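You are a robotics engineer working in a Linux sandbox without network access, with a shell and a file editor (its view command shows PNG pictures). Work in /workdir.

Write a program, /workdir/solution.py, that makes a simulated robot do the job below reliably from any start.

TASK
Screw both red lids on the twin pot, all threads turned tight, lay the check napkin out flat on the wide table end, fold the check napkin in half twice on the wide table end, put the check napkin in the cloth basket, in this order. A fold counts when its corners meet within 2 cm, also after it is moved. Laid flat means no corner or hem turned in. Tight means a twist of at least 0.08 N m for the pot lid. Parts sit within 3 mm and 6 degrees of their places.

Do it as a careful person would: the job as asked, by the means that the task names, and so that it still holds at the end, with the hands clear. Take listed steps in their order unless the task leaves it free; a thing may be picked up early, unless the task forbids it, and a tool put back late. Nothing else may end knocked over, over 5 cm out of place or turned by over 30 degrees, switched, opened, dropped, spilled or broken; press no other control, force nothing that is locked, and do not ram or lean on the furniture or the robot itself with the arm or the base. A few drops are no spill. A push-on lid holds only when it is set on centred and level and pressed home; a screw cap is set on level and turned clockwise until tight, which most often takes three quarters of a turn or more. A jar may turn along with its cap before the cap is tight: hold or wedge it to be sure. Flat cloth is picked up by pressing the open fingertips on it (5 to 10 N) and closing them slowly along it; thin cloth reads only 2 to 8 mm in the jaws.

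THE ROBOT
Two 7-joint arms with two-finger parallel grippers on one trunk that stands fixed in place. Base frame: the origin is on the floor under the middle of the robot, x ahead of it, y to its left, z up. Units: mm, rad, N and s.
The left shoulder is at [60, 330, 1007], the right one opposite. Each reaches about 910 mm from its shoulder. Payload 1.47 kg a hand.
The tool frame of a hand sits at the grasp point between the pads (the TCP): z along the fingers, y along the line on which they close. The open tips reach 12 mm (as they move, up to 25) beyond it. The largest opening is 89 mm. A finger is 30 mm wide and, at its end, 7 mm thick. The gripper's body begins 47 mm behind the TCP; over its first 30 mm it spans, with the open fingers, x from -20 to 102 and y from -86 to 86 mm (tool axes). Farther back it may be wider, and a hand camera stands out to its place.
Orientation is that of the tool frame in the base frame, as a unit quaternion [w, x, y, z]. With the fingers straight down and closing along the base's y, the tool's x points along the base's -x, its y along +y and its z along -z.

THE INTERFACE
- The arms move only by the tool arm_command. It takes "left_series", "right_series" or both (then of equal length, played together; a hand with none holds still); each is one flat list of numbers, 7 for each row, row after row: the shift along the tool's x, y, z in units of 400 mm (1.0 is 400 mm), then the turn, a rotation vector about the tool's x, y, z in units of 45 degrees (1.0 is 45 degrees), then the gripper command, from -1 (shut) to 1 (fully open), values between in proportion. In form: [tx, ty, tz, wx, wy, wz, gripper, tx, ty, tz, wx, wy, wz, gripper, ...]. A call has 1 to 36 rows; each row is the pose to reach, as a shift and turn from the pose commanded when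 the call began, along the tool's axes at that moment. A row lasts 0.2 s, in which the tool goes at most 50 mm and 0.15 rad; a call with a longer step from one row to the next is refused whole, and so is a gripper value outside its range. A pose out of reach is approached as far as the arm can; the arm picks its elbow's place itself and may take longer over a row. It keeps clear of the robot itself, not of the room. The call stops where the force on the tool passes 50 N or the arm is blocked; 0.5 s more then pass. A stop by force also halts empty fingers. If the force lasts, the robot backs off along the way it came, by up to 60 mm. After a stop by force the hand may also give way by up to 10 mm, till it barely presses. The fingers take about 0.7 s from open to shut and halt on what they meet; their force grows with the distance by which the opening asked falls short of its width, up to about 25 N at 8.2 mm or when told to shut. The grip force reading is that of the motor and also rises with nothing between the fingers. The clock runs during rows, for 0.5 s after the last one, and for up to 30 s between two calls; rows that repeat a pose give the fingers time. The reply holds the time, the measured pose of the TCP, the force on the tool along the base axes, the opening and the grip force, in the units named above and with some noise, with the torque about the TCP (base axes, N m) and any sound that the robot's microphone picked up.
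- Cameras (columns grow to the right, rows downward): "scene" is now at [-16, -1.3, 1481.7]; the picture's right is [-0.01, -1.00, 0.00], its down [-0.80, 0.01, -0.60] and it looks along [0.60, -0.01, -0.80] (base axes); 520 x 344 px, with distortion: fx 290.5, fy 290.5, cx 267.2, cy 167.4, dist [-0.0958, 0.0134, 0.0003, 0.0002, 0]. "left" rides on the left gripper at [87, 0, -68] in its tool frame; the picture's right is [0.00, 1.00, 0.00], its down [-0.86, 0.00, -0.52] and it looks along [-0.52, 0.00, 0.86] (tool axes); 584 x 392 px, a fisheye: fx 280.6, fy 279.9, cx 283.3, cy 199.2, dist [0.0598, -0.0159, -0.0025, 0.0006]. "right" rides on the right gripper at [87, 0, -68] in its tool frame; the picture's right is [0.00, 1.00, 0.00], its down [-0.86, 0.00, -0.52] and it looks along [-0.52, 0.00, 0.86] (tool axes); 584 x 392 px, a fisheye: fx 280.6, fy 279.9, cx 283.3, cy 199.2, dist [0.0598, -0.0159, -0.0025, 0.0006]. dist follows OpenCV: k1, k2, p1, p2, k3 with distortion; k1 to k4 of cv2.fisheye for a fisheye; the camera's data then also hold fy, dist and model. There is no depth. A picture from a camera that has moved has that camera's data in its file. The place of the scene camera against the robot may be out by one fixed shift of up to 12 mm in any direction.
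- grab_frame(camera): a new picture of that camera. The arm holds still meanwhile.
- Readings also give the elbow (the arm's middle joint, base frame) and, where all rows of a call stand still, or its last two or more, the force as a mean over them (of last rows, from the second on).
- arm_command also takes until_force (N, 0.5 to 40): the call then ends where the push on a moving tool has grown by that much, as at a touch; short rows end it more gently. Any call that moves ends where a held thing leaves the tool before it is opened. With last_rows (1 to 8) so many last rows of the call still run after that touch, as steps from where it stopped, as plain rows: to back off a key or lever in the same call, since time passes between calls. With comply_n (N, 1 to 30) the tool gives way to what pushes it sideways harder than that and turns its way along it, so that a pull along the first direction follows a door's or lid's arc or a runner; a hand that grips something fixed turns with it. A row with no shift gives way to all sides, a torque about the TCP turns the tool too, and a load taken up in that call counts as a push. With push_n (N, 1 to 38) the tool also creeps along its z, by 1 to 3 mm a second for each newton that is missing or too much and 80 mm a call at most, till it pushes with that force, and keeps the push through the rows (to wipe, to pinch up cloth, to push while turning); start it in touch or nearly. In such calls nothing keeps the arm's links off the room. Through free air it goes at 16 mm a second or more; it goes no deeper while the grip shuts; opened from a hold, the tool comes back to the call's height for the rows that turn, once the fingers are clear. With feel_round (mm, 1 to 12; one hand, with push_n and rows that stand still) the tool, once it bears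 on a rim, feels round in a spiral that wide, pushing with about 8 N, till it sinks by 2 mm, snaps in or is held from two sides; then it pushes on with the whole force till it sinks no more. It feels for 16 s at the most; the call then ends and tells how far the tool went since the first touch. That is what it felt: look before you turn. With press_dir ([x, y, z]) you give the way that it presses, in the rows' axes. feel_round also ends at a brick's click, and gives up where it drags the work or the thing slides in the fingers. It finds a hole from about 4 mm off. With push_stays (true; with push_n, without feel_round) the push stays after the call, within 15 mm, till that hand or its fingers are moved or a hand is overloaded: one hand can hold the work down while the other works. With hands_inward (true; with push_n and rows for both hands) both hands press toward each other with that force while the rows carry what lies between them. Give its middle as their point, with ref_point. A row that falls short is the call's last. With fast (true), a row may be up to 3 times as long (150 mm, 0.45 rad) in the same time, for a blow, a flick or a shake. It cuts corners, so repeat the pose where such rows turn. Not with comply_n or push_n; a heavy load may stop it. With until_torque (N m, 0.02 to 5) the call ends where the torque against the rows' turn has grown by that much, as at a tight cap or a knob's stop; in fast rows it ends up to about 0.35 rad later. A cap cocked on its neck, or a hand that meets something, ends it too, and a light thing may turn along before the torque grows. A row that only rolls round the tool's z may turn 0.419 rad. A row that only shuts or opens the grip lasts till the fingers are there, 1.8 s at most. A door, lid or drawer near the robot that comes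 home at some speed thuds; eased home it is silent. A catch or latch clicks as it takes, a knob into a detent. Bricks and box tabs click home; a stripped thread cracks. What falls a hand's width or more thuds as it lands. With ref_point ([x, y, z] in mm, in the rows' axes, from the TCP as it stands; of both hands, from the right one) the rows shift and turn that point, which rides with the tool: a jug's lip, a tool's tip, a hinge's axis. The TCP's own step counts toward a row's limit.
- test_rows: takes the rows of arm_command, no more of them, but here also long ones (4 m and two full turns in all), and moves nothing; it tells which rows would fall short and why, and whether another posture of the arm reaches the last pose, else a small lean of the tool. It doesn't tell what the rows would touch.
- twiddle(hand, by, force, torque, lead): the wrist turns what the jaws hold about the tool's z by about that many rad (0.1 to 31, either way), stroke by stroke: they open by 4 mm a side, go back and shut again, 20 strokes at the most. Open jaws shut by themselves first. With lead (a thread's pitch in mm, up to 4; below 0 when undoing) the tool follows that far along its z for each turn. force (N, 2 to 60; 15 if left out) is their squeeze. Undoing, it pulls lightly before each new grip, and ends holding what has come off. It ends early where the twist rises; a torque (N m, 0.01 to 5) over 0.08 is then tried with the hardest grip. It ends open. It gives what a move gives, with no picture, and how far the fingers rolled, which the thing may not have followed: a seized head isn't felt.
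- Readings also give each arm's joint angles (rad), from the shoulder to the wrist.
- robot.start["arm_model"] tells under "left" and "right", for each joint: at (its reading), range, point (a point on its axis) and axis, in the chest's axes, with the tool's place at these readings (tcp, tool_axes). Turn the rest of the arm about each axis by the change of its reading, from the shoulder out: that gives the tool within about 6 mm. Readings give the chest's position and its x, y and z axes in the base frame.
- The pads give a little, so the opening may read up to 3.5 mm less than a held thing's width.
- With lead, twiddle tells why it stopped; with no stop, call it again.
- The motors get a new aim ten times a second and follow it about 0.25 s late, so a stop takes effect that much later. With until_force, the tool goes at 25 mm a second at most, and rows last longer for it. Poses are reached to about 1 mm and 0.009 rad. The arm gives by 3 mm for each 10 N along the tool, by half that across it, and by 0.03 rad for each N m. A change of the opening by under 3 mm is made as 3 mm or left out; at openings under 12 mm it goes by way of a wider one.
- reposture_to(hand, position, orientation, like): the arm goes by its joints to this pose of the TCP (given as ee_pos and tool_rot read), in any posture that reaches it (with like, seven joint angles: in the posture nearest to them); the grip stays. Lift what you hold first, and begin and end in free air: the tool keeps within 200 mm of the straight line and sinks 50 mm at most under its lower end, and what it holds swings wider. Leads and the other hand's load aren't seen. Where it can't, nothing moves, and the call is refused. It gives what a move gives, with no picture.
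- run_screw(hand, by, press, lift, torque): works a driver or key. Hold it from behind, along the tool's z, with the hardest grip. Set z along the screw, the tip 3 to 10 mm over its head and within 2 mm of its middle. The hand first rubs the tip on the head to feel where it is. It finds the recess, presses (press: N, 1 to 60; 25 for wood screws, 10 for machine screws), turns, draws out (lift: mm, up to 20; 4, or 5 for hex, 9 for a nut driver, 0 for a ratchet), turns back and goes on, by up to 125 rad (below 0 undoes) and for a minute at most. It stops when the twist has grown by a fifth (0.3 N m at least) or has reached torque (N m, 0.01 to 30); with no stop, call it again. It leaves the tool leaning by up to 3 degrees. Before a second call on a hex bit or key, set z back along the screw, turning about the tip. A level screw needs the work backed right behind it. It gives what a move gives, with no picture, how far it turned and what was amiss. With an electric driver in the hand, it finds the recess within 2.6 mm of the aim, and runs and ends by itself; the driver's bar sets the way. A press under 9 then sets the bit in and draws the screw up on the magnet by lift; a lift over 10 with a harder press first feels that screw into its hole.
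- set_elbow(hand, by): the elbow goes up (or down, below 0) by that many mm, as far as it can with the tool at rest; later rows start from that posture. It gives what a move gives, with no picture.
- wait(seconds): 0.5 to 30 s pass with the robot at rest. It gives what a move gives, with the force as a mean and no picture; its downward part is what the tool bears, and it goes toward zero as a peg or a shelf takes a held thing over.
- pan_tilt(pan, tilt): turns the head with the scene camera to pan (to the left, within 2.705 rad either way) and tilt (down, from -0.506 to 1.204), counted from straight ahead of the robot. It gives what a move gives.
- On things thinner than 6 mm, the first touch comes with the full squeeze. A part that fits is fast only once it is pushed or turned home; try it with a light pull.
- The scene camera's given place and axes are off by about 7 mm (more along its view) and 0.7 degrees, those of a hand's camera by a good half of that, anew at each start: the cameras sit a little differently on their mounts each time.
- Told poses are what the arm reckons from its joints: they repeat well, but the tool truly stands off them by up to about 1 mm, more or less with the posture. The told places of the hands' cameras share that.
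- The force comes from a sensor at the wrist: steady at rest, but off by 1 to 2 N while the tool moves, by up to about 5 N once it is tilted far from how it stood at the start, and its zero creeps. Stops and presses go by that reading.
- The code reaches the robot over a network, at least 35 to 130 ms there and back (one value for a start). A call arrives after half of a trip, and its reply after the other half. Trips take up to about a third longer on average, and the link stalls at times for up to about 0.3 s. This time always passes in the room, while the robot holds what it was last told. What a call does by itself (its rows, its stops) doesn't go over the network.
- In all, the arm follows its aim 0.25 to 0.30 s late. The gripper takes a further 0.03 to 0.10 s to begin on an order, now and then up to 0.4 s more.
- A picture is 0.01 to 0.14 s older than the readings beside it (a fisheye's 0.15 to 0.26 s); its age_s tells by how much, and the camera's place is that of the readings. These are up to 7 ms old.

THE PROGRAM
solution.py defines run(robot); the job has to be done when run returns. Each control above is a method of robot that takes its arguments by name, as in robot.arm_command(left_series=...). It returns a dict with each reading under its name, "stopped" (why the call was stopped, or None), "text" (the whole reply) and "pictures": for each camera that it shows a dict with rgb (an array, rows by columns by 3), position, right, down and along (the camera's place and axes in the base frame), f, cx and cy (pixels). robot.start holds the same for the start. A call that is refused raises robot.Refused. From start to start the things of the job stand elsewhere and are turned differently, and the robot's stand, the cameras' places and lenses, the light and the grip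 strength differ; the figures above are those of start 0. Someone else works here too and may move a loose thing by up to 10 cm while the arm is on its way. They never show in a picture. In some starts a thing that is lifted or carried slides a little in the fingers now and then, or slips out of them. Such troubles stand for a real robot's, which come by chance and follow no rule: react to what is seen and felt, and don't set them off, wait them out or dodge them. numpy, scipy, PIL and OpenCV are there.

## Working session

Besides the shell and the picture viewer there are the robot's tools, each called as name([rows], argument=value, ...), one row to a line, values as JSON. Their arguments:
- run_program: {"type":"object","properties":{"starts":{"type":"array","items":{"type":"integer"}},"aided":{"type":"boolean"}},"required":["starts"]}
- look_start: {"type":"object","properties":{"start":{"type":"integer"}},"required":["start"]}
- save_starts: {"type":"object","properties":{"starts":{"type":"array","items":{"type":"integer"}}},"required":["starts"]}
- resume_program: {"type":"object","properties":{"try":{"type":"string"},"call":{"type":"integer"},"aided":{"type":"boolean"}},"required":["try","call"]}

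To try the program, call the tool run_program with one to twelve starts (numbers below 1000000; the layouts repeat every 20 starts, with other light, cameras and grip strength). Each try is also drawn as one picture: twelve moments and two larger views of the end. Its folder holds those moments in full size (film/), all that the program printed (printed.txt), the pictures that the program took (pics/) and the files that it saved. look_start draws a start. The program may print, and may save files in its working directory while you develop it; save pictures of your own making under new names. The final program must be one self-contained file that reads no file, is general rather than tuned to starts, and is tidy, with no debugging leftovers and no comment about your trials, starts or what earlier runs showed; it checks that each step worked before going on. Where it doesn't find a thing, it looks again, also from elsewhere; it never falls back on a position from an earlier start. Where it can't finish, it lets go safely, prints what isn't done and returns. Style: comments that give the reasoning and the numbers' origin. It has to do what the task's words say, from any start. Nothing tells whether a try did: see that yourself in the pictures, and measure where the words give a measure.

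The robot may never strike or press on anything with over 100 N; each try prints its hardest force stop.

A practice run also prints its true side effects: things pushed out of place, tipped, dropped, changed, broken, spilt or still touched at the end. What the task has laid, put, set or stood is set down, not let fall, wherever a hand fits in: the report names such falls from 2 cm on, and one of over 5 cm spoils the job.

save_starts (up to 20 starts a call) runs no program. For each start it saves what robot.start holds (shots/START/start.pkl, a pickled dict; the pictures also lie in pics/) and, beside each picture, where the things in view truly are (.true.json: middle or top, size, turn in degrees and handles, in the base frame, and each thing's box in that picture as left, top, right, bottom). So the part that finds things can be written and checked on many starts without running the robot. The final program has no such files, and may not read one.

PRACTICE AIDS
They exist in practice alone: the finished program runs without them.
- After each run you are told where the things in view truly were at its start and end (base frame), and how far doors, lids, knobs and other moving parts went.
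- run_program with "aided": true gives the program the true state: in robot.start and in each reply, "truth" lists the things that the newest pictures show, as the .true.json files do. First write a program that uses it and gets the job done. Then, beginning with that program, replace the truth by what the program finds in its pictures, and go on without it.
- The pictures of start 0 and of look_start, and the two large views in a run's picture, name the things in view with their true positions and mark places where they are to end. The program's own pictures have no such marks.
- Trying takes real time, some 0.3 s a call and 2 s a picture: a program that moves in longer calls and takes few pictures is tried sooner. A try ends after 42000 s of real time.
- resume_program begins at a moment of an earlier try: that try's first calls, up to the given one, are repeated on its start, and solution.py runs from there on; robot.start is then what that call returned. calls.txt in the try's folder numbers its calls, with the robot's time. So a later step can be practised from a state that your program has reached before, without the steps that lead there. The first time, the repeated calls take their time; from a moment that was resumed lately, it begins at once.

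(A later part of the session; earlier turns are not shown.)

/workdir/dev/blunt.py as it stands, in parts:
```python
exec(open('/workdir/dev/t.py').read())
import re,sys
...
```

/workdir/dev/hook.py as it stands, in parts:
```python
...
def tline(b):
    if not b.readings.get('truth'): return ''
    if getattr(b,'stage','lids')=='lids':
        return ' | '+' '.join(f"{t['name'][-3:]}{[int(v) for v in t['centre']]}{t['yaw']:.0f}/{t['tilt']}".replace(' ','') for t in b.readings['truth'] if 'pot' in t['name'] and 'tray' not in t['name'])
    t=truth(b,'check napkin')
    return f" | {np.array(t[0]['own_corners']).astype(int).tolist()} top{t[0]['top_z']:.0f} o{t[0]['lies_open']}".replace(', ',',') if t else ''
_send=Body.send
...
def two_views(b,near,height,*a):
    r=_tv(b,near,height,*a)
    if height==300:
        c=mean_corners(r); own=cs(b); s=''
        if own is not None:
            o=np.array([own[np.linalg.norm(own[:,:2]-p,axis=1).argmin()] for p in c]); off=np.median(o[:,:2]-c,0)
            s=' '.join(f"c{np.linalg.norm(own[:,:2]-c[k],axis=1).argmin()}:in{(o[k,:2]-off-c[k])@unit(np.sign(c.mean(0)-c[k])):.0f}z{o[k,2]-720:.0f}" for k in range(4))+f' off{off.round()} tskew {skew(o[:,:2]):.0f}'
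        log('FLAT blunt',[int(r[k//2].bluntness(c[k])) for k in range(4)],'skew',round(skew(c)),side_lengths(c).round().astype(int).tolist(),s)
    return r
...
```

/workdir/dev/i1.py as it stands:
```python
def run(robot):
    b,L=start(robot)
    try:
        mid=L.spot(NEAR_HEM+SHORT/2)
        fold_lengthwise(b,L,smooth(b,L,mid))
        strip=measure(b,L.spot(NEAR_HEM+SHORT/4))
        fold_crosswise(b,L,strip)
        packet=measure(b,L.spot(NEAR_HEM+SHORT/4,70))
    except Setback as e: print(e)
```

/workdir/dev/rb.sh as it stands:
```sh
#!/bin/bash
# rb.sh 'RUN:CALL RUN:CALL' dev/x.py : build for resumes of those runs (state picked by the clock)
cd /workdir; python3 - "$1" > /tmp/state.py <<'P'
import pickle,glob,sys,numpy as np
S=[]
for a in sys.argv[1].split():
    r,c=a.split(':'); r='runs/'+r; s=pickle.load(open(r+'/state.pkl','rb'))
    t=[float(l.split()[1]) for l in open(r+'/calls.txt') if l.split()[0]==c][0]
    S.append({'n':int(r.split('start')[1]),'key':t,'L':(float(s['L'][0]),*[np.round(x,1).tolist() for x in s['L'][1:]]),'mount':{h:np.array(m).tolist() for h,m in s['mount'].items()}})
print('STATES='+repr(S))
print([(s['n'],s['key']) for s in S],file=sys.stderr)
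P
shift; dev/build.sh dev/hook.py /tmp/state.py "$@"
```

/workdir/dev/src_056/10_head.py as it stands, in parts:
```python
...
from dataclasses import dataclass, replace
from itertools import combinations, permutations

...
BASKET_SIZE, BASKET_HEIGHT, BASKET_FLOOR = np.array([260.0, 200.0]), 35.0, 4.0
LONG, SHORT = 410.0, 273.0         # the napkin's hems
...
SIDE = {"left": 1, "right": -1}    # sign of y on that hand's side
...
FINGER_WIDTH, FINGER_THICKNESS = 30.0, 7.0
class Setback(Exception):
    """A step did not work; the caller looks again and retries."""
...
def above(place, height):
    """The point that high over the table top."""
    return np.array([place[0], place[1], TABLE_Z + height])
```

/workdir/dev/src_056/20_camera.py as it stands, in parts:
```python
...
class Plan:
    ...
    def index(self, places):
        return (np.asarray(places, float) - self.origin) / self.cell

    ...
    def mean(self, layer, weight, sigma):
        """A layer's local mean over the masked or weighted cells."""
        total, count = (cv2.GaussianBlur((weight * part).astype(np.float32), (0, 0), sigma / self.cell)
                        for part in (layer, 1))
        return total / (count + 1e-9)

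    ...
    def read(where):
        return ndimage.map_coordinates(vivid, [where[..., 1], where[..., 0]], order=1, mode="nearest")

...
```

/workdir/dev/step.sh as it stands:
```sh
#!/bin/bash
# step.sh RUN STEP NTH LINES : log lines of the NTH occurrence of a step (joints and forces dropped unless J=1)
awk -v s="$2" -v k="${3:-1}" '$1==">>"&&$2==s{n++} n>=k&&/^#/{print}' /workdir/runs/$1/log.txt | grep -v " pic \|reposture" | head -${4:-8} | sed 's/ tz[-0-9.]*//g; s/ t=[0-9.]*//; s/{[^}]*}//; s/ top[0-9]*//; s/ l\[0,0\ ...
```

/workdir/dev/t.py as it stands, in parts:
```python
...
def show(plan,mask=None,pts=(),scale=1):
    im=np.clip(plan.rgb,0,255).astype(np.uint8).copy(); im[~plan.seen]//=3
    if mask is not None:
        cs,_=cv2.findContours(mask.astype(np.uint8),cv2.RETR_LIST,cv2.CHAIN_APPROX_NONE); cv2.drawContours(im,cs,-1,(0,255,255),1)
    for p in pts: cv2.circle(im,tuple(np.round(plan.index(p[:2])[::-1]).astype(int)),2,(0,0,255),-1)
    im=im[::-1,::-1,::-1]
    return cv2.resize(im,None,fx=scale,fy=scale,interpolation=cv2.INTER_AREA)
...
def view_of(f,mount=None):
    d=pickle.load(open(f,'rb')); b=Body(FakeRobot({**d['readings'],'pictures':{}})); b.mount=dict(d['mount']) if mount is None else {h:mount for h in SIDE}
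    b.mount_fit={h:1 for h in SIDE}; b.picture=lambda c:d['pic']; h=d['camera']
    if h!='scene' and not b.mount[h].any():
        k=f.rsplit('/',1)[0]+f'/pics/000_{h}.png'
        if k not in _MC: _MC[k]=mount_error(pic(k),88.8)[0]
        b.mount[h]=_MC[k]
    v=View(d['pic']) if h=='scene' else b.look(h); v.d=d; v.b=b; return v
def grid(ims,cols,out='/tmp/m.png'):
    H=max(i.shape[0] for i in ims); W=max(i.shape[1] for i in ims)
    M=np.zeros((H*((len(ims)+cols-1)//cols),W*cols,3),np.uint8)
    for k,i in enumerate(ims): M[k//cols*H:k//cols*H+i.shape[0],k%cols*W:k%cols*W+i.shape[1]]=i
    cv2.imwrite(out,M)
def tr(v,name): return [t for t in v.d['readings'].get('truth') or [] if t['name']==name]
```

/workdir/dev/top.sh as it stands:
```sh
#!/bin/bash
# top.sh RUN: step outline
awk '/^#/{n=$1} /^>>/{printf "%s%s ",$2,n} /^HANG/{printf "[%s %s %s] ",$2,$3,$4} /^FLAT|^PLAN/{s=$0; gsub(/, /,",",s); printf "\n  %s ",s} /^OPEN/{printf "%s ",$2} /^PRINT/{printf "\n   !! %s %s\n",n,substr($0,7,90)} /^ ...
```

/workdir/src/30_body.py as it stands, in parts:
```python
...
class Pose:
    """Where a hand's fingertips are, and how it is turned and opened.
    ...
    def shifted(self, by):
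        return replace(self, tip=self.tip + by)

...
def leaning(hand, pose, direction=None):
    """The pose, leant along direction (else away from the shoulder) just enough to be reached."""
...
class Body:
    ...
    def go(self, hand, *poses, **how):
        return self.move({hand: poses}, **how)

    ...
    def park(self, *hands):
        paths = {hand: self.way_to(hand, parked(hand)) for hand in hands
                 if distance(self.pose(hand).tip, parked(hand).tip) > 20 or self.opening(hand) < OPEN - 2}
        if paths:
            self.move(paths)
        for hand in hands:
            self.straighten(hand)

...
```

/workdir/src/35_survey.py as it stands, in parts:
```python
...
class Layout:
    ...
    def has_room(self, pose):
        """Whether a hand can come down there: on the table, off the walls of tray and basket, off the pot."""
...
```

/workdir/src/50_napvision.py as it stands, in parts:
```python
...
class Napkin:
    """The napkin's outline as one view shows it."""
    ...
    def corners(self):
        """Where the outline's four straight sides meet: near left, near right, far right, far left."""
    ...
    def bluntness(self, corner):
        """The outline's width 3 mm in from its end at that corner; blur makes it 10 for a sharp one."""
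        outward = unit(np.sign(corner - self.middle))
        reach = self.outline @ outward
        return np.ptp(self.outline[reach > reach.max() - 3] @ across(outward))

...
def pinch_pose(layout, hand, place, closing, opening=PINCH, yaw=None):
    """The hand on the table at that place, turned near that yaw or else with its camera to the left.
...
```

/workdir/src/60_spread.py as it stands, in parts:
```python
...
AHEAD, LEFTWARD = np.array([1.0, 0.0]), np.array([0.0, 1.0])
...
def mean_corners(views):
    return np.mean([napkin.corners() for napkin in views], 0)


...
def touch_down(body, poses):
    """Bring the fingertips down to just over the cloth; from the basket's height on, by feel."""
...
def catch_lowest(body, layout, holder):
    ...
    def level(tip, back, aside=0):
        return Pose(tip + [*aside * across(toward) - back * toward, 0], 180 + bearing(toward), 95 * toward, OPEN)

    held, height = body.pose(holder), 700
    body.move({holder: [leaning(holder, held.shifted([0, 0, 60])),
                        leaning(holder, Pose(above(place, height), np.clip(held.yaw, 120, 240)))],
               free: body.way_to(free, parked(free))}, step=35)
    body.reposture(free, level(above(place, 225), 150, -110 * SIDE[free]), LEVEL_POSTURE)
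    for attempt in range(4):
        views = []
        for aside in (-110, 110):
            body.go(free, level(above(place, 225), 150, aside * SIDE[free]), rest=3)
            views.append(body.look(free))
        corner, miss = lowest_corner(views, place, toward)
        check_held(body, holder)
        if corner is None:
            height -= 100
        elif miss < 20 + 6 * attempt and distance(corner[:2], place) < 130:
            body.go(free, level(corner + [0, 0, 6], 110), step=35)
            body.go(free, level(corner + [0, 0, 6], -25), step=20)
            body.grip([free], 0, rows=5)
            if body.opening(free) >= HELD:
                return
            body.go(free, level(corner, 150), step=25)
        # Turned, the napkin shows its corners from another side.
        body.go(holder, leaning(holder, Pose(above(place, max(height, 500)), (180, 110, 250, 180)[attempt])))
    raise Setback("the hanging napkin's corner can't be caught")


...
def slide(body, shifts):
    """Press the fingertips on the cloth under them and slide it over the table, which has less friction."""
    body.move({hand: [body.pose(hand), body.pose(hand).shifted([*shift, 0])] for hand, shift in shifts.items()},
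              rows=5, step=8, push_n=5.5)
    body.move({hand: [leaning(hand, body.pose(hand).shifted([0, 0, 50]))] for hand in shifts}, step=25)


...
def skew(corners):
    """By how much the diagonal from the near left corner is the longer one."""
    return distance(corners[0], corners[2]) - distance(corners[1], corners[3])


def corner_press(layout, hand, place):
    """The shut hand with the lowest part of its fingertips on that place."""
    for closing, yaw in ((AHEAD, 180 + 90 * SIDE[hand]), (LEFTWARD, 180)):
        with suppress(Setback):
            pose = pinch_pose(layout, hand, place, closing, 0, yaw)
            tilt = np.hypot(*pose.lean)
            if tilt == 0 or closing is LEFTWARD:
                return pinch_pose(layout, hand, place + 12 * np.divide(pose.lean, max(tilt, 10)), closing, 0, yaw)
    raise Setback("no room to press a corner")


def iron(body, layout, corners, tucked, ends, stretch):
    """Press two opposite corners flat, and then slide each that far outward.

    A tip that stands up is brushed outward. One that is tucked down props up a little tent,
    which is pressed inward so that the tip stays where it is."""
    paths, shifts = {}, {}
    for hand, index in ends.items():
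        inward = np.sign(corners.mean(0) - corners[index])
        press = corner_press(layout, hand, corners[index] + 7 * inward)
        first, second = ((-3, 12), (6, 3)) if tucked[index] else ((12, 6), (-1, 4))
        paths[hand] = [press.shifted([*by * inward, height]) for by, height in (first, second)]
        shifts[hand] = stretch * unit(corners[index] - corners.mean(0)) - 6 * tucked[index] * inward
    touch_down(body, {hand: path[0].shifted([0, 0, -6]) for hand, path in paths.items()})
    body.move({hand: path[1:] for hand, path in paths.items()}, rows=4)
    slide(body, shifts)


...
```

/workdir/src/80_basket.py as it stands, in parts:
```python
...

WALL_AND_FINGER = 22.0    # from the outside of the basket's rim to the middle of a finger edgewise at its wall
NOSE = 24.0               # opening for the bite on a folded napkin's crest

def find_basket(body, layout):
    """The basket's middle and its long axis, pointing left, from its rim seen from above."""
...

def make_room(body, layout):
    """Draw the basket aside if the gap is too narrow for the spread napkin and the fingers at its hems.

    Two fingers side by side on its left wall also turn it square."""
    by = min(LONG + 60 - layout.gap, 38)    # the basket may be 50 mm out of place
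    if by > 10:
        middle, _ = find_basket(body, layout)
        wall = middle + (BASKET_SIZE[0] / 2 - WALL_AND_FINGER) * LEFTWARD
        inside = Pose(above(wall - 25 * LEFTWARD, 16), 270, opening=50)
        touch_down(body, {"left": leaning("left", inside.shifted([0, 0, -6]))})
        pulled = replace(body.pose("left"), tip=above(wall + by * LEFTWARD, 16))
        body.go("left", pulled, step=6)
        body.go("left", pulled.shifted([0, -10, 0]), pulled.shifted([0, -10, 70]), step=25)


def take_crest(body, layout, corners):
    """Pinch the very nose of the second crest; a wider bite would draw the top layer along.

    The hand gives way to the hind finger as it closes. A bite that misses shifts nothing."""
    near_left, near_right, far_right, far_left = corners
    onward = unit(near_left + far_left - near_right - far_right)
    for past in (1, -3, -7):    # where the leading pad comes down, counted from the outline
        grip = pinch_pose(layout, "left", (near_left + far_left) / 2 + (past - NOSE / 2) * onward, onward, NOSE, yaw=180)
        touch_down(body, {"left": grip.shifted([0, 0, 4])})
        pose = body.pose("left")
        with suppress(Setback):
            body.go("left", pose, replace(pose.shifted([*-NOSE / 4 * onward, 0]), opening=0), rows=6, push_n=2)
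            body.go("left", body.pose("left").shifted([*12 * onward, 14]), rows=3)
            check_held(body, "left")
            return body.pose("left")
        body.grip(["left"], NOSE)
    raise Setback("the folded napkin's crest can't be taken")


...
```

```bash
cd /workdir && cat > dev/ed.py <<'E'
def sub(path, old, new):
    path='/workdir/'+path; s=open(path).read(); assert s.count(old)==1,(path,s.count(old),old[:60]); open(path,'w').write(s.replace(old,new))
def between(path, a, b, new):
    path='/workdir/'+path; s=open(path).read(); i=s.index(a); j=s.index(b,i) if b else len(s); open(path,'w').write(s[:i]+new+s[j:])
E
python3 - <<'E'
exec(open('/workdir/dev/ed.py').read())
between('src/80_basket.py','def make_room','def take_crest','''def shove(body, hand, wall, by, height):
    """Push the wall at that place by so much along y, with two fingers side by side so that it turns square."""
    onward = np.sign(by) * LEFTWARD
    touching = wall - FINGER_WIDTH / 2 * onward
    touch_down(body, {hand: leaning(hand, Pose(above(touching - 25 * onward, height - 6), 270, opening=50))})
    pose = body.pose(hand)
    body.go(hand, replace(pose, tip=np.array([*touching + by * LEFTWARD, pose.tip[2]])), step=6)
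    body.go(hand, *(leaning(hand, body.pose(hand).shifted([*-10 * onward, rise])) for rise in (0, 90)), step=25)


def make_room(body, layout):
    """Move the basket and the tray apart if the gap is too narrow for the napkin and the fingers at its hems.

    Each may end 50 mm out of place, and the pot may have crept 11 on its tray already."""
    lacking = LONG + 70 - layout.gap
    if lacking > 8:
        middle, _ = find_basket(body, layout)
        shove(body, "left", middle + (BASKET_SIZE[0] / 2 - BASKET_WALL) * LEFTWARD, min(lacking, 38), 16)
        body.park("left")
    if lacking > 38 + 8:
        edge = np.array([(layout.tray[:, 0].min() + layout.tray[:, 0].max()) / 2, layout.tray[:, 1].max()])
        shove(body, "right", edge, -min(lacking - 38, 28), 4)


''')
sub('src/80_basket.py',"WALL_AND_FINGER = 22.0    # from the outside of the basket's rim to the middle of a finger edgewise at its wall\nNOSE = 24.0               # opening","BASKET_WALL = 7.0    # from the outside of the basket's rim to the inside of its flared wall, half way up\nNOSE = 24.0          # opening")
between('src/60_spread.py','def corner_press','def iron','''def corner_press(layout, hand, corner, inward):
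    """The shut hand with the lowest part of its fingertips on that corner, or as near as leaves room to slide."""
    for by, (closing, yaw) in product((7, 12, 17, 22), ((AHEAD, 180 + 90 * SIDE[hand]), (LEFTWARD, 180))):
        with suppress(Setback):
            place = corner + [7, by] * inward
            lean = pinch_pose(layout, hand, place, closing, 0, yaw).lean
            tilt = np.hypot(*lean)
            pose = pinch_pose(layout, hand, place + 12 * lean / max(tilt, 10), closing, 0, yaw)
            if (tilt == 0 or closing is LEFTWARD) and layout.has_room(pose.shifted([0, -6 * inward[1], 0])):
                return pose
    raise Setback("no room to press a corner")


''')
sub('src/60_spread.py','press = corner_press(layout, hand, corners[index] + 7 * inward)','press = corner_press(layout, hand, corners[index], inward)')
sub('src/10_head.py','combinations, permutations','combinations, permutations, product')
E
sed -i 's/c\[k\]+7\*np.sign/c[k],np.sign/' /tmp/chk.py; python3 /tmp/chk.py | cut -c1-120 | head -5; dev/rb.sh '056_start76:141 056_start67:124' dev/i1.py
```

```text
330 71 440 {'l': 0, 'r': 10} -54.0 [(270, 0), (90, 0), (90, 0), (270, 0)]
330 -17 470 {'l': 0, 'r': 10} -87.0 [(270, 0), (90, 0), (90, 0), (270, 0)]
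330 133 482 {'l': 0, 'r': 10} -51.0 [(270, 0), (90, 0), (90, 0), (270, 0)]
380 33 436 {'l': 0, 'r': 10} -54.0 [(270, 0), (90, 0), (90, 0), (270, 0)]
380 -24 512 {'l': 0, 'r': 10} -73.0 [(270, 0), (90, 0), (90, 0), (270, 0)][(76, 300.7), (67, 253.5)]
```

resume_program(try="056_start67", call=124, aided=true)

```text
start 67: the program ran to its end; ended at 348 s after 36 calls; force stops 0; side effects: none; picture: runs/059_start67/film.png
truly, at the start (base frame, mm): twin pot middle [690.0, -310.0, 759.0], turned -90.0 degrees; pot lid middle [585.0, -265.0, 731.0], turned -90.0 degrees; pot lid middle [585.0, -355.0, 731.0], turned -90.0 degrees; check napkin middle [681.0, 20.0, 739.0], its own corners [[618.0, 74.0, 724.0], [660.0, -60.0, 731.0], [633.0, -91.0, 738.0], [725.0, 94.0, 721.0]], 30% lying open; wide table end top [665.0, 0.0, 720.0], turned 90.0 degrees; cloth basket top [643.0, 409.0, 724.0], turned -89.0 degrees; dish cloth middle [581.0, -601.0, 723.0], its own corners [[644.0, -657.0, 721.0], [645.0, -650.0, 723.0], [642.0, -650.0, 724.0], [639.0, -655.0, 725.0]], 27% lying open; cloth basket middle [643.0, 409.0, 737.0], turned -89.0 degrees; food container middle [760.0, -590.0, 746.0], turned 94.0 degrees
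truly, at the end (base frame, mm): twin pot middle [692.0, -311.0, 759.0], turned -94.0 degrees; pot lid middle [695.0, -270.0, 790.0], turned -98.0 degrees; pot lid middle [690.0, -352.0, 790.0], turned -94.0 degrees; check napkin middle [642.0, 35.0, 722.0], its own corners [[500.0, 242.0, 721.0], [508.0, -166.0, 725.0], [781.0, -174.0, 721.0], [772.0, 237.0, 721.0]], 96% lying open; wide table end top [665.0, 0.0, 720.0], turned 90.0 degrees; cloth basket top [643.0, 409.0, 724.0], turned -89.0 degrees; cloth basket middle [643.0, 409.0, 737.0], turned -89.0 degrees; pot tray middle [637.0, -311.0, 726.0], turned -90.0 degrees; wide bowl middle [1012.0, 123.0, 761.0], turned 90.0 degrees
a corner doesn't come to lie flat
```

```bash
cd /workdir; r=$(ls runs | tail -1); dev/top.sh $r; dev/step.sh $r iron 1 12
```

```text
smooth 
  FLAT blunt [9,7,5,26] skew -5 [410,276,415,265] c0:in-3z1 c1:in5z7 c2:in-3z1 c3:in10z1 off[-5. -1.] tskew 16 iron#4 iron#9 
  FLAT blunt [12,7,7,21] skew 0 [412,273,415,266] c0:in-4z1 c1:in1z6 c2:in-2z1 c3:in2z1 off[-1. -1.] tskew 9 iron#18 
  FLAT blunt [15,8,29,16] skew -7 [415,273,415,272] c0:in-2z1 c1:in1z5 c2:in-1z1 c3:in2z1 off[-0. -2.] tskew -1 iron#27 
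  FLAT blunt [11,8,5,16] skew 13 [406,264,411,265] c0:in-5z1 c1:in-2z5 c2:in-5z1 c3:in-1z1 off[-1. -2.] tskew 20 
   !! #36 a corner doesn't come to lie flat

#5 L[763,237,50] y180 l[2,0] op0.0 R[511,-156,45] y90 op0.0 | [[491,236,721],[492,-173,727],[766,-177,721],[755,229,721]] o1.0
#6 L[762.8,235.6,12.6] y180 l[2,0] op0.0 R[510.8,-155.1,5.0] y90 op0.0 
#7 L[752.0,226.3,3.1] y180 l[2,0] op0.0 R[497.6,-169.2,4.2] y90 op0.0 | [[491,236,721],[492,-174,724],[766,-177,721],[758,233,720]] o0.99
#8 L[759.5,231.9,0.4] y180 l[2,0] op0.0 R[498.9,-168.8,0.2] y90 op0.0 | [[494,240,721],[493,-174,720],[768,-174,721],[767,240,720]] o0.99
#9 L[759,233,47] y180 l[2,0] op0.0 R[497,-170,47] y90 op0.0 | [[494,241,721],[495,-170,725],[768,-172,721],[766,239,721]] o0.98
#10 L[519,214,44] y270 op0.0 R[756,-154,47] y180 l[6,0] op0.0 
#11 L[517.1,216.8,5.0] y270 op0.0 R[756.5,-156.8,6.0] y180 l[6,0] op0.0 
#12 L[504.6,229.5,3.8] y270 op0.0 R[769.5,-169.0,6.1] y180 l[6,0] op0.0 
#13 L[504.6,231.8,0.5] y270 op0.0 R[773.7,-170.4,1.6] y180 l[6,0] op0.0 | [[494,243,720],[496,-170,726],[773,-174,721],[766,239,721]] o0.99
#14 L[502,233,47] y270 op0.0 R[773,-173,46] y180 l[8,0] op0.0 | [[495,242,721],[496,-170,726],[771,-174,721],[766,239,721]] o0.98
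#15 R[645,18,203] y180 l[4,2] op88.4 L[349,440,240] y180 op88.8 
#17 R[624,29,207] y350 op88.4 L[350,439,240] y180 op88.8 
```

```bash
cd /workdir && cat > dev/pv.py <<'E'
exec(open('/workdir/dev/t.py').read())
import sys
cols,sc,hx,hy=int(sys.argv[1]),float(sys.argv[2]),int(sys.argv[3]),int(sys.argv[4]); ims=[]
for f in sys.argv[5:]:
    v=view_of(f if f[0]=='/' else '/workdir/'+f); t=tr(v,'check napkin')[0]; own=np.array(t['own_corners'])
    ctr=own[:,:2].mean(0) if t['lies_open']>0.8 else t['centre']
    n=Napkin(v,ctr,(hx,hy)); im=show(n.plan,None,n.corners(),sc)
    cv2.putText(im,f.split('/')[-2][-2:]+f.split('/')[-1][:4],(2,14),0,0.5,(255,255,255),1); ims.append(im)
grid(ims,cols)
E
ls runs/059_start67/*.pkl; python3 dev/pv.py 3 1.0 165 235 runs/059_start67/v0{01,02,03,04}_*.pkl 2>/dev/null || python3 dev/pv.py 3 1.0 165 235 $(ls runs/059_start67/v*.pkl | sed -n '1p;2p;4p;6p;7p;8p')
```

```text
runs/059_start67/v002_right.pkl
runs/059_start67/v004_right.pkl
runs/059_start67/v016_right.pkl
runs/059_start67/v018_right.pkl
runs/059_start67/v025_right.pkl
runs/059_start67/v027_right.pkl
runs/059_start67/v034_right.pkl
runs/059_start67/v036_right.pkl
```

View /tmp/m.png

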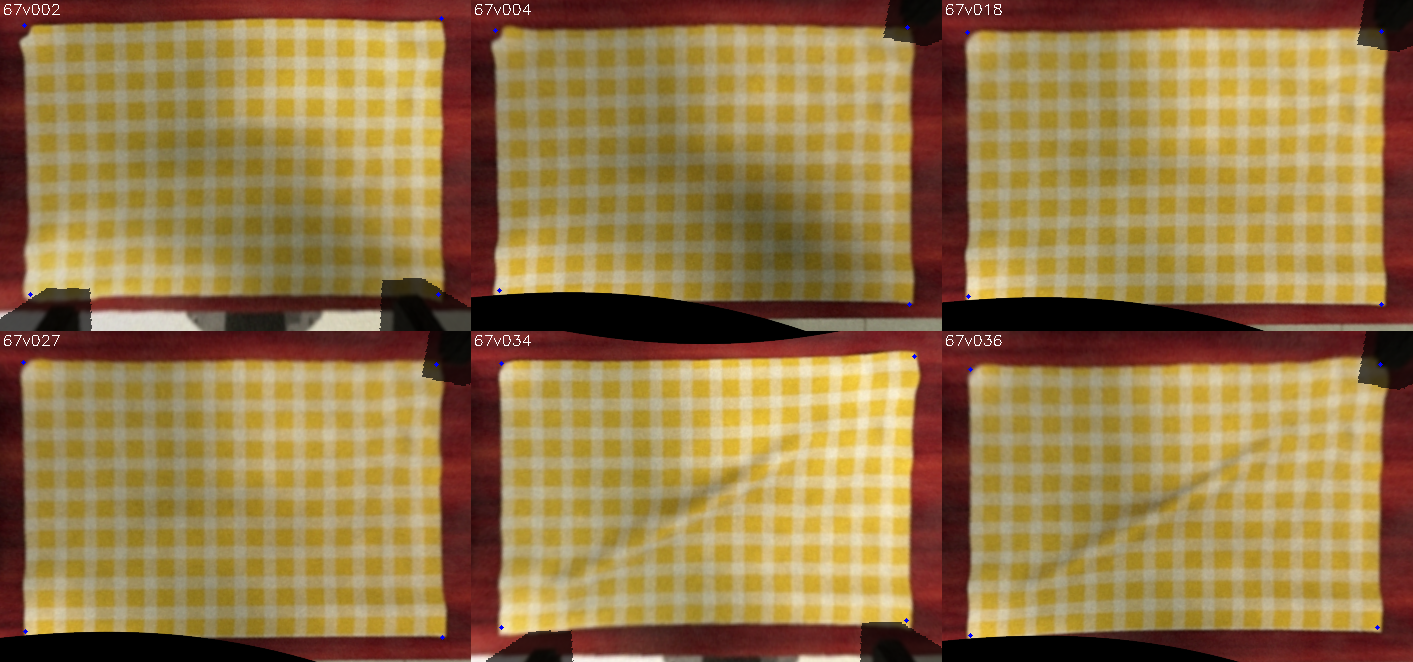

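```bash
cd /workdir && python3 - <<'E'
exec(open('/workdir/dev/ed.py').read())
between('src/60_spread.py','    for attempt in range(4):\n        views = two_views(body, middle',None,'''    for attempt in range(4):
        views = two_views(body, middle, 410, 0)
        corners = mean_corners(views)
        # Each corner is judged in the view from across the napkin, where only a tent looks blunt:
        # 25 to 28 wide over a tip that is tucked in, 16 to 21 over one that only points down.
        widths = np.array([views[index // 2].bluntness(corner) for index, corner in enumerate(corners)])
        longer, shorter = diagonals if skew(corners) > 0 else diagonals[::-1]
        if attempt and abs(skew(corners)) < 5 + 2 * attempt and widths.max() < 23:
            return corners
        if attempt < 3:
            if not attempt or widths[list(longer.values())].max() >= 23:
                iron(body, layout, corners, widths > 16, longer, 0)
            # As one diagonal grows, the other shrinks by as much.
            iron(body, layout, corners, widths > 16, shorter, 1 + abs(skew(corners)) / 4)
    raise Setback("a corner doesn't come to lie flat")
''')
sub('dev/hook.py','if height==300','if height==410')
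E
dev/rb.sh '056_start76:141 056_start67:124' dev/i1.py
```

```text
[(76, 300.7), (67, 253.5)]
```

resume_program(try="056_start67", call=124, aided=true)

```text
start 67: the program ran to its end; ended at 403 s after 55 calls; force stops 0; side effects: none; picture: runs/060_start67/film.png
truly, at the start (base frame, mm): twin pot middle [690.0, -310.0, 759.0], turned -90.0 degrees; pot lid middle [585.0, -265.0, 731.0], turned -90.0 degrees; pot lid middle [585.0, -355.0, 731.0], turned -90.0 degrees; check napkin middle [681.0, 20.0, 739.0], its own corners [[618.0, 74.0, 724.0], [660.0, -60.0, 731.0], [633.0, -91.0, 738.0], [725.0, 94.0, 721.0]], 30% lying open; wide table end top [665.0, 0.0, 720.0], turned 90.0 degrees; cloth basket top [643.0, 409.0, 724.0], turned -89.0 degrees; dish cloth middle [581.0, -601.0, 723.0], its own corners [[644.0, -657.0, 721.0], [645.0, -650.0, 723.0], [642.0, -650.0, 724.0], [639.0, -655.0, 725.0]], 27% lying open; cloth basket middle [643.0, 409.0, 737.0], turned -89.0 degrees; food container middle [760.0, -590.0, 746.0], turned 94.0 degrees
truly, at the end (base frame, mm): twin pot middle [692.0, -311.0, 759.0], turned -94.0 degrees; pot lid middle [695.0, -270.0, 790.0], turned -98.0 degrees; pot lid middle [690.0, -352.0, 790.0], turned -94.0 degrees; check napkin middle [564.0, 106.0, 726.0], its own corners [[580.0, 23.0, 721.0], [578.0, -3.0, 721.0], [642.0, 18.0, 725.0], [640.0, 17.0, 725.0]], 27% lying open; wide table end top [665.0, 0.0, 720.0], turned 90.0 degrees; cloth basket top [643.0, 409.0, 724.0], turned -89.0 degrees; dish cloth middle [581.0, -601.0, 723.0], its own corners [[644.0, -657.0, 721.0], [645.0, -650.0, 723.0], [642.0, -650.0, 724.0], [639.0, -655.0, 725.0]], 27% lying open; pot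 tray middle [637.0, -311.0, 726.0], turned -90.0 degrees
```

resume_program(try="056_start76", call=141, aided=true)

```text
start 76: the program ran to its end; ended at 440 s after 46 calls; force stops 0; side effects: none; picture: runs/061_start76/film.png
truly, at the start (base frame, mm): twin pot middle [533.0, -192.0, 759.0], turned -86.0 degrees; pot lid middle [425.0, -155.0, 731.0], turned -86.0 degrees; pot lid middle [432.0, -245.0, 731.0], turned -86.0 degrees; check napkin middle [531.0, 120.0, 739.0], its own corners [[468.0, 174.0, 724.0], [510.0, 40.0, 731.0], [483.0, 9.0, 738.0], [575.0, 194.0, 721.0]], 30% lying open; wide table end top [515.0, 100.0, 720.0], turned 90.0 degrees; cloth basket top [443.0, 497.0, 724.0], turned -91.0 degrees; pot tray middle [478.0, -197.0, 726.0], turned -86.0 degrees; cloth basket middle [443.0, 497.0, 737.0], turned -91.0 degrees
truly, at the end (base frame, mm): twin pot middle [536.0, -190.0, 759.0], turned -86.0 degrees; pot lid middle [533.0, -150.0, 790.0], turned -86.0 degrees; pot lid middle [538.0, -231.0, 790.0], turned -87.0 degrees; check napkin middle [434.0, 102.0, 723.0], its own corners [[504.0, 11.0, 721.0], [498.0, 1.0, 725.0], [491.0, -6.0, 722.0], [497.0, 8.0, 727.0]], 25% lying open; wide table end top [515.0, 100.0, 720.0], turned 90.0 degrees; cloth basket top [443.0, 497.0, 724.0], turned -91.0 degrees; dish cloth middle [431.0, -501.0, 723.0], its own corners [[494.0, -557.0, 721.0], [495.0, -550.0, 723.0], [492.0, -550.0, 724.0], [489.0, -555.0, 725.0]], 27% lying open; food container middle [610.0, -490.0, 746.0], turned 94.0 degrees; pot tray middle [480.0, -196.0, 726.0], turned -86.0 degrees; cloth basket middle [443.0, 497.0, 737.0], turned -91.0 degrees
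```

```bash
cd /workdir; for r in $(ls runs | tail -2); do dev/top.sh $r; done; python3 dev/fan.py '06[01]_*'
```

```text
smooth 
  FLAT blunt [15,12,16,26] skew -3 [409,274,413,269] c0:in-2z1 c1:in3z7 c2:in-2z1 c3:in11z1 off[-2. -1.] tskew 16 iron#4 iron#9 
  FLAT blunt [11,12,14,16] skew 9 [409,270,414,270] c0:in-2z1 c1:in-1z6 c2:in-2z1 c3:in1z1 off[-0. -2.] tskew 14 iron#18 
  FLAT blunt [12,12,12,12] skew 2 [414,271,415,275] c0:in0z1 c1:in-0z6 c2:in-1z1 c3:in2z1 off[ 1. -2.] tskew 5 fold_lengthwise#27 
  M [415.1,137.2,421.9,138.4] strip 0.9 T [[638,246,721],[646,-170,721],[645,-173,722],[641,239,721]] top 730.0 0.52 fold_crosswise#40 
  PLAN {'left': [-0.0,-0.0],'right': [10.0,0.0]} -32 
  M [189.2,168.8,223.7,140.0] strip 66.9 packet 49.4 T [[580,23,721],[578,-3,721],[642,18,725],[640,17,725]] top 752.0 0.27 
smooth 
  FLAT blunt [14,15,14,9] skew -10 [415,272,412,270] c3:in7z9 c2:in-0z1 c1:in-0z3 c0:in-1z4 off[ 3. -0.] tskew -17 iron#4 iron#9 
  FLAT blunt [12,16,12,9] skew -3 [415,273,413,271] c3:in0z7 c2:in1z1 c1:in-2z1 c0:in-3z3 off[ 1. -1.] tskew -4 fold_lengthwise#18 
  M [414.9,137.7,420.5,137.9] strip 1.3 T [[499,345,727],[491,-71,722],[489,-71,721],[498,342,721]] top 727.0 0.52 fold_crosswise#31 
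  PLAN {'left': [-0.0,0.0],'right': [10.0,-0.0]} -51 
  M [204.1,142.7,206.4,137.2] strip 9.1 packet 10.8 T [[504,11,721],[498,1,725],[491,-6,722],[497,8,727]] top 744.0 0.25 
67 pinch-perp   0.2 (after  -0.3) mid-perp   1.2 pat-perp [-0.4 -0.4] white at [-7.  -7.9] fanhang   6.0 fanlay   0.5 dy [16.  9.] pin off 0.1 ['9.6', '6.8', '751']
76 pinch-perp  -0.1 (after   0.7) mid-perp   0.7 pat-perp [0.1 0. ] white at [-6.1 -6.1] fanhang  13.0 fanlay   6.5 dy [14. 10.] pin off -0.3 ['3.6', '5.2', '759']
```

```bash
cd /workdir && for r in 060_start67 061_start76; do F=1 dev/step.sh $r fold_crosswise 1 11 | cut -c1-250; done; python3 dev/pv.py 4 1.3 115 140 $(ls runs/060_start67/v*.pkl | tail -2) $(ls runs/061_start76/v*.pkl | tail -2)
```

```text
#41 L[628,188,129] y180 op88.8 F[0.7,-0.1,0.5] R[530,-114,133] y361 l[10,0] op88.8 F[0.0,-0.2,0.0] | [[638,246,721],[646,-170,721],[645,-173,722],[641,239,721]] o0.52
#42 L[628,37,32] y180 op88.8 F[-0.2,0.3,0.5] R[529,36,35] y360 l[10,0] op88.8 F[-0.3,-0.1,0.0] 
#43 L[627.9,36.8,-6.8] y181 op88.8 F[0.4,-0.3,0.8] R[528.8,36.7,-4.2] y360 l[10,0] op88.8 F[-0.1,-0.2,0.0] 
#44 L[629.0,35.2,1.5] y180 e8.5 op9.6 F[-0.2,0.2,6.0] R[530.0,37.2,3.5] y360 l[10,1] e7.9 op6.8 F[1.0,-0.9,5.1] | [[649,207,721],[646,-131,721],[644,-133,723],[651,200,721]] o0.43
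#45 L[627.2,36.5,5.2] y180 op8.8 F[-1.9,0.1,0.9] R[528.7,36.5,7.4] y360 l[10,0] op6.4 F[2.5,0.0,0.0] | [[650,209,721],[645,-131,721],[644,-133,722],[651,202,721]] o0.42
#46 L[628,-33,185] y180 op8.4 F[-2.4,0.5,-0.1] R[528,-32,186] y361 l[10,0] op6.4 F[2.9,-0.3,-0.1] | [[579,19,721],[584,-12,721],[639,-40,739],[639,-31,730]] o0.08
#47 L[627.6,187.8,6.9] y180 op8.4 F[-1.7,0.0,0.7] R[528.3,186.6,7.6] y360 l[10,0] op6.8 F[2.5,-0.5,2.0] | [[577,26,721],[574,0,721],[638,20,726],[636,19,726]] o0.24
#48 L[628.3,188.2,6.6] y180 op36.4 F[0.4,0.2,0.5] R[527.2,187.2,5.6] y360 l[10,0] op36.8 F[-0.2,-0.2,0.2] | [[580,23,721],[578,-3,721],[642,18,725],[640,17,725]] o0.26
#49 L[629,233,76] y180 l[2,0] op36.4 F[0.3,-0.2,0.6] R[527,232,75] y360 l[12,0] op36.8 F[0.0,0.5,-0.1] | [[580,23,721],[578,-3,721],[642,18,725],[640,17,725]] o0.27
#50 L[628,363,127] y180 l[2,0] op36.4 F[0.4,-0.1,0.6] R[526,101,126] y360 l[12,0] op36.8 F[0.2,-0.2,0.4] 
#51 L[537,95,266] y180 l[16,0] op88.4 F[0.5,-0.4,1.0] R[348,-438,241] y180 op88.4 F[0.2,-0.2,-0.1] 
#32 L[477,286,129] y179 op88.4 F[0.5,0.0,0.5] R[380,-12,130] y359 l[10,-1] op88.8 F[0.3,-0.7,0.5] | [[499,345,727],[491,-71,722],[489,-71,721],[498,342,721]] o0.52
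#33 L[477,136,32] y179 op88.4 F[0.2,-0.4,-0.1] R[378,138,34] y359 l[10,0] op88.8 F[0.1,-0.6,0.6] 
#34 L[479.0,137.1,-7.2] y179 op88.4 F[0.4,0.0,0.2] R[377.5,137.7,-4.8] y359 l[10,0] op88.8 F[0.2,-0.7,0.1] 
#35 L[478.1,135.6,1.8] y179 e9.0 op3.6 F[-0.2,-0.3,5.6] R[379.0,139.0,3.6] y359 l[10,0] e8.5 op5.2 F[0.6,-1.0,4.7] | [[503,301,727],[490,-31,722],[488,-33,721],[502,299,721]] o0.41
#36 L[477.6,136.1,7.6] y179 op3.6 F[-0.2,0.4,0.0] R[378.3,137.5,8.6] y359 l[10,0] op5.2 F[0.7,-0.7,-0.1] | [[503,301,727],[491,-31,722],[488,-33,721],[502,299,721]] o0.41
#37 L[479,-51,184] y179 op3.6 F[-0.7,0.3,-0.1] R[378,-48,185] y359 l[10,0] op5.2 F[1.4,-0.6,0.0] | [[502,-25,739],[498,-65,740],[486,-54,728],[494,-46,740]] o0.05
#38 L[482.4,169.3,7.0] y179 op3.6 F[-0.7,0.0,2.4] R[382.0,170.6,6.5] y359 l[10,0] op5.2 F[1.5,-0.9,0.6] | [[504,12,721],[498,2,725],[490,-6,723],[497,8,727]] o0.22
#39 L[482.2,169.5,5.6] y179 op36.8 F[0.9,-0.1,0.1] R[381.4,170.6,5.7] y359 l[10,0] op36.3 F[0.2,-0.6,0.0] | [[504,11,721],[498,1,725],[491,-6,722],[497,8,726]] o0.24
#40 L[483,214,76] y179 op36.8 F[0.5,0.1,-0.1] R[382,215,76] y359 l[10,0] op36.3 F[0.2,-0.7,0.1] | [[504,11,721],[498,1,725],[491,-6,722],[497,8,727]] o0.25
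#41 L[483,345,126] y179 op36.8 F[0.9,-0.2,0.2] R[382,85,125] y359 l[10,0] op36.3 F[0.3,-0.6,0.1] 
#42 L[387,202,267] y180 l[16,0] op86.7 F[0.9,-0.1,-0.1] R[351,-440,240] y180 op88.4 F[0.3,-0.5,0.2] 
```

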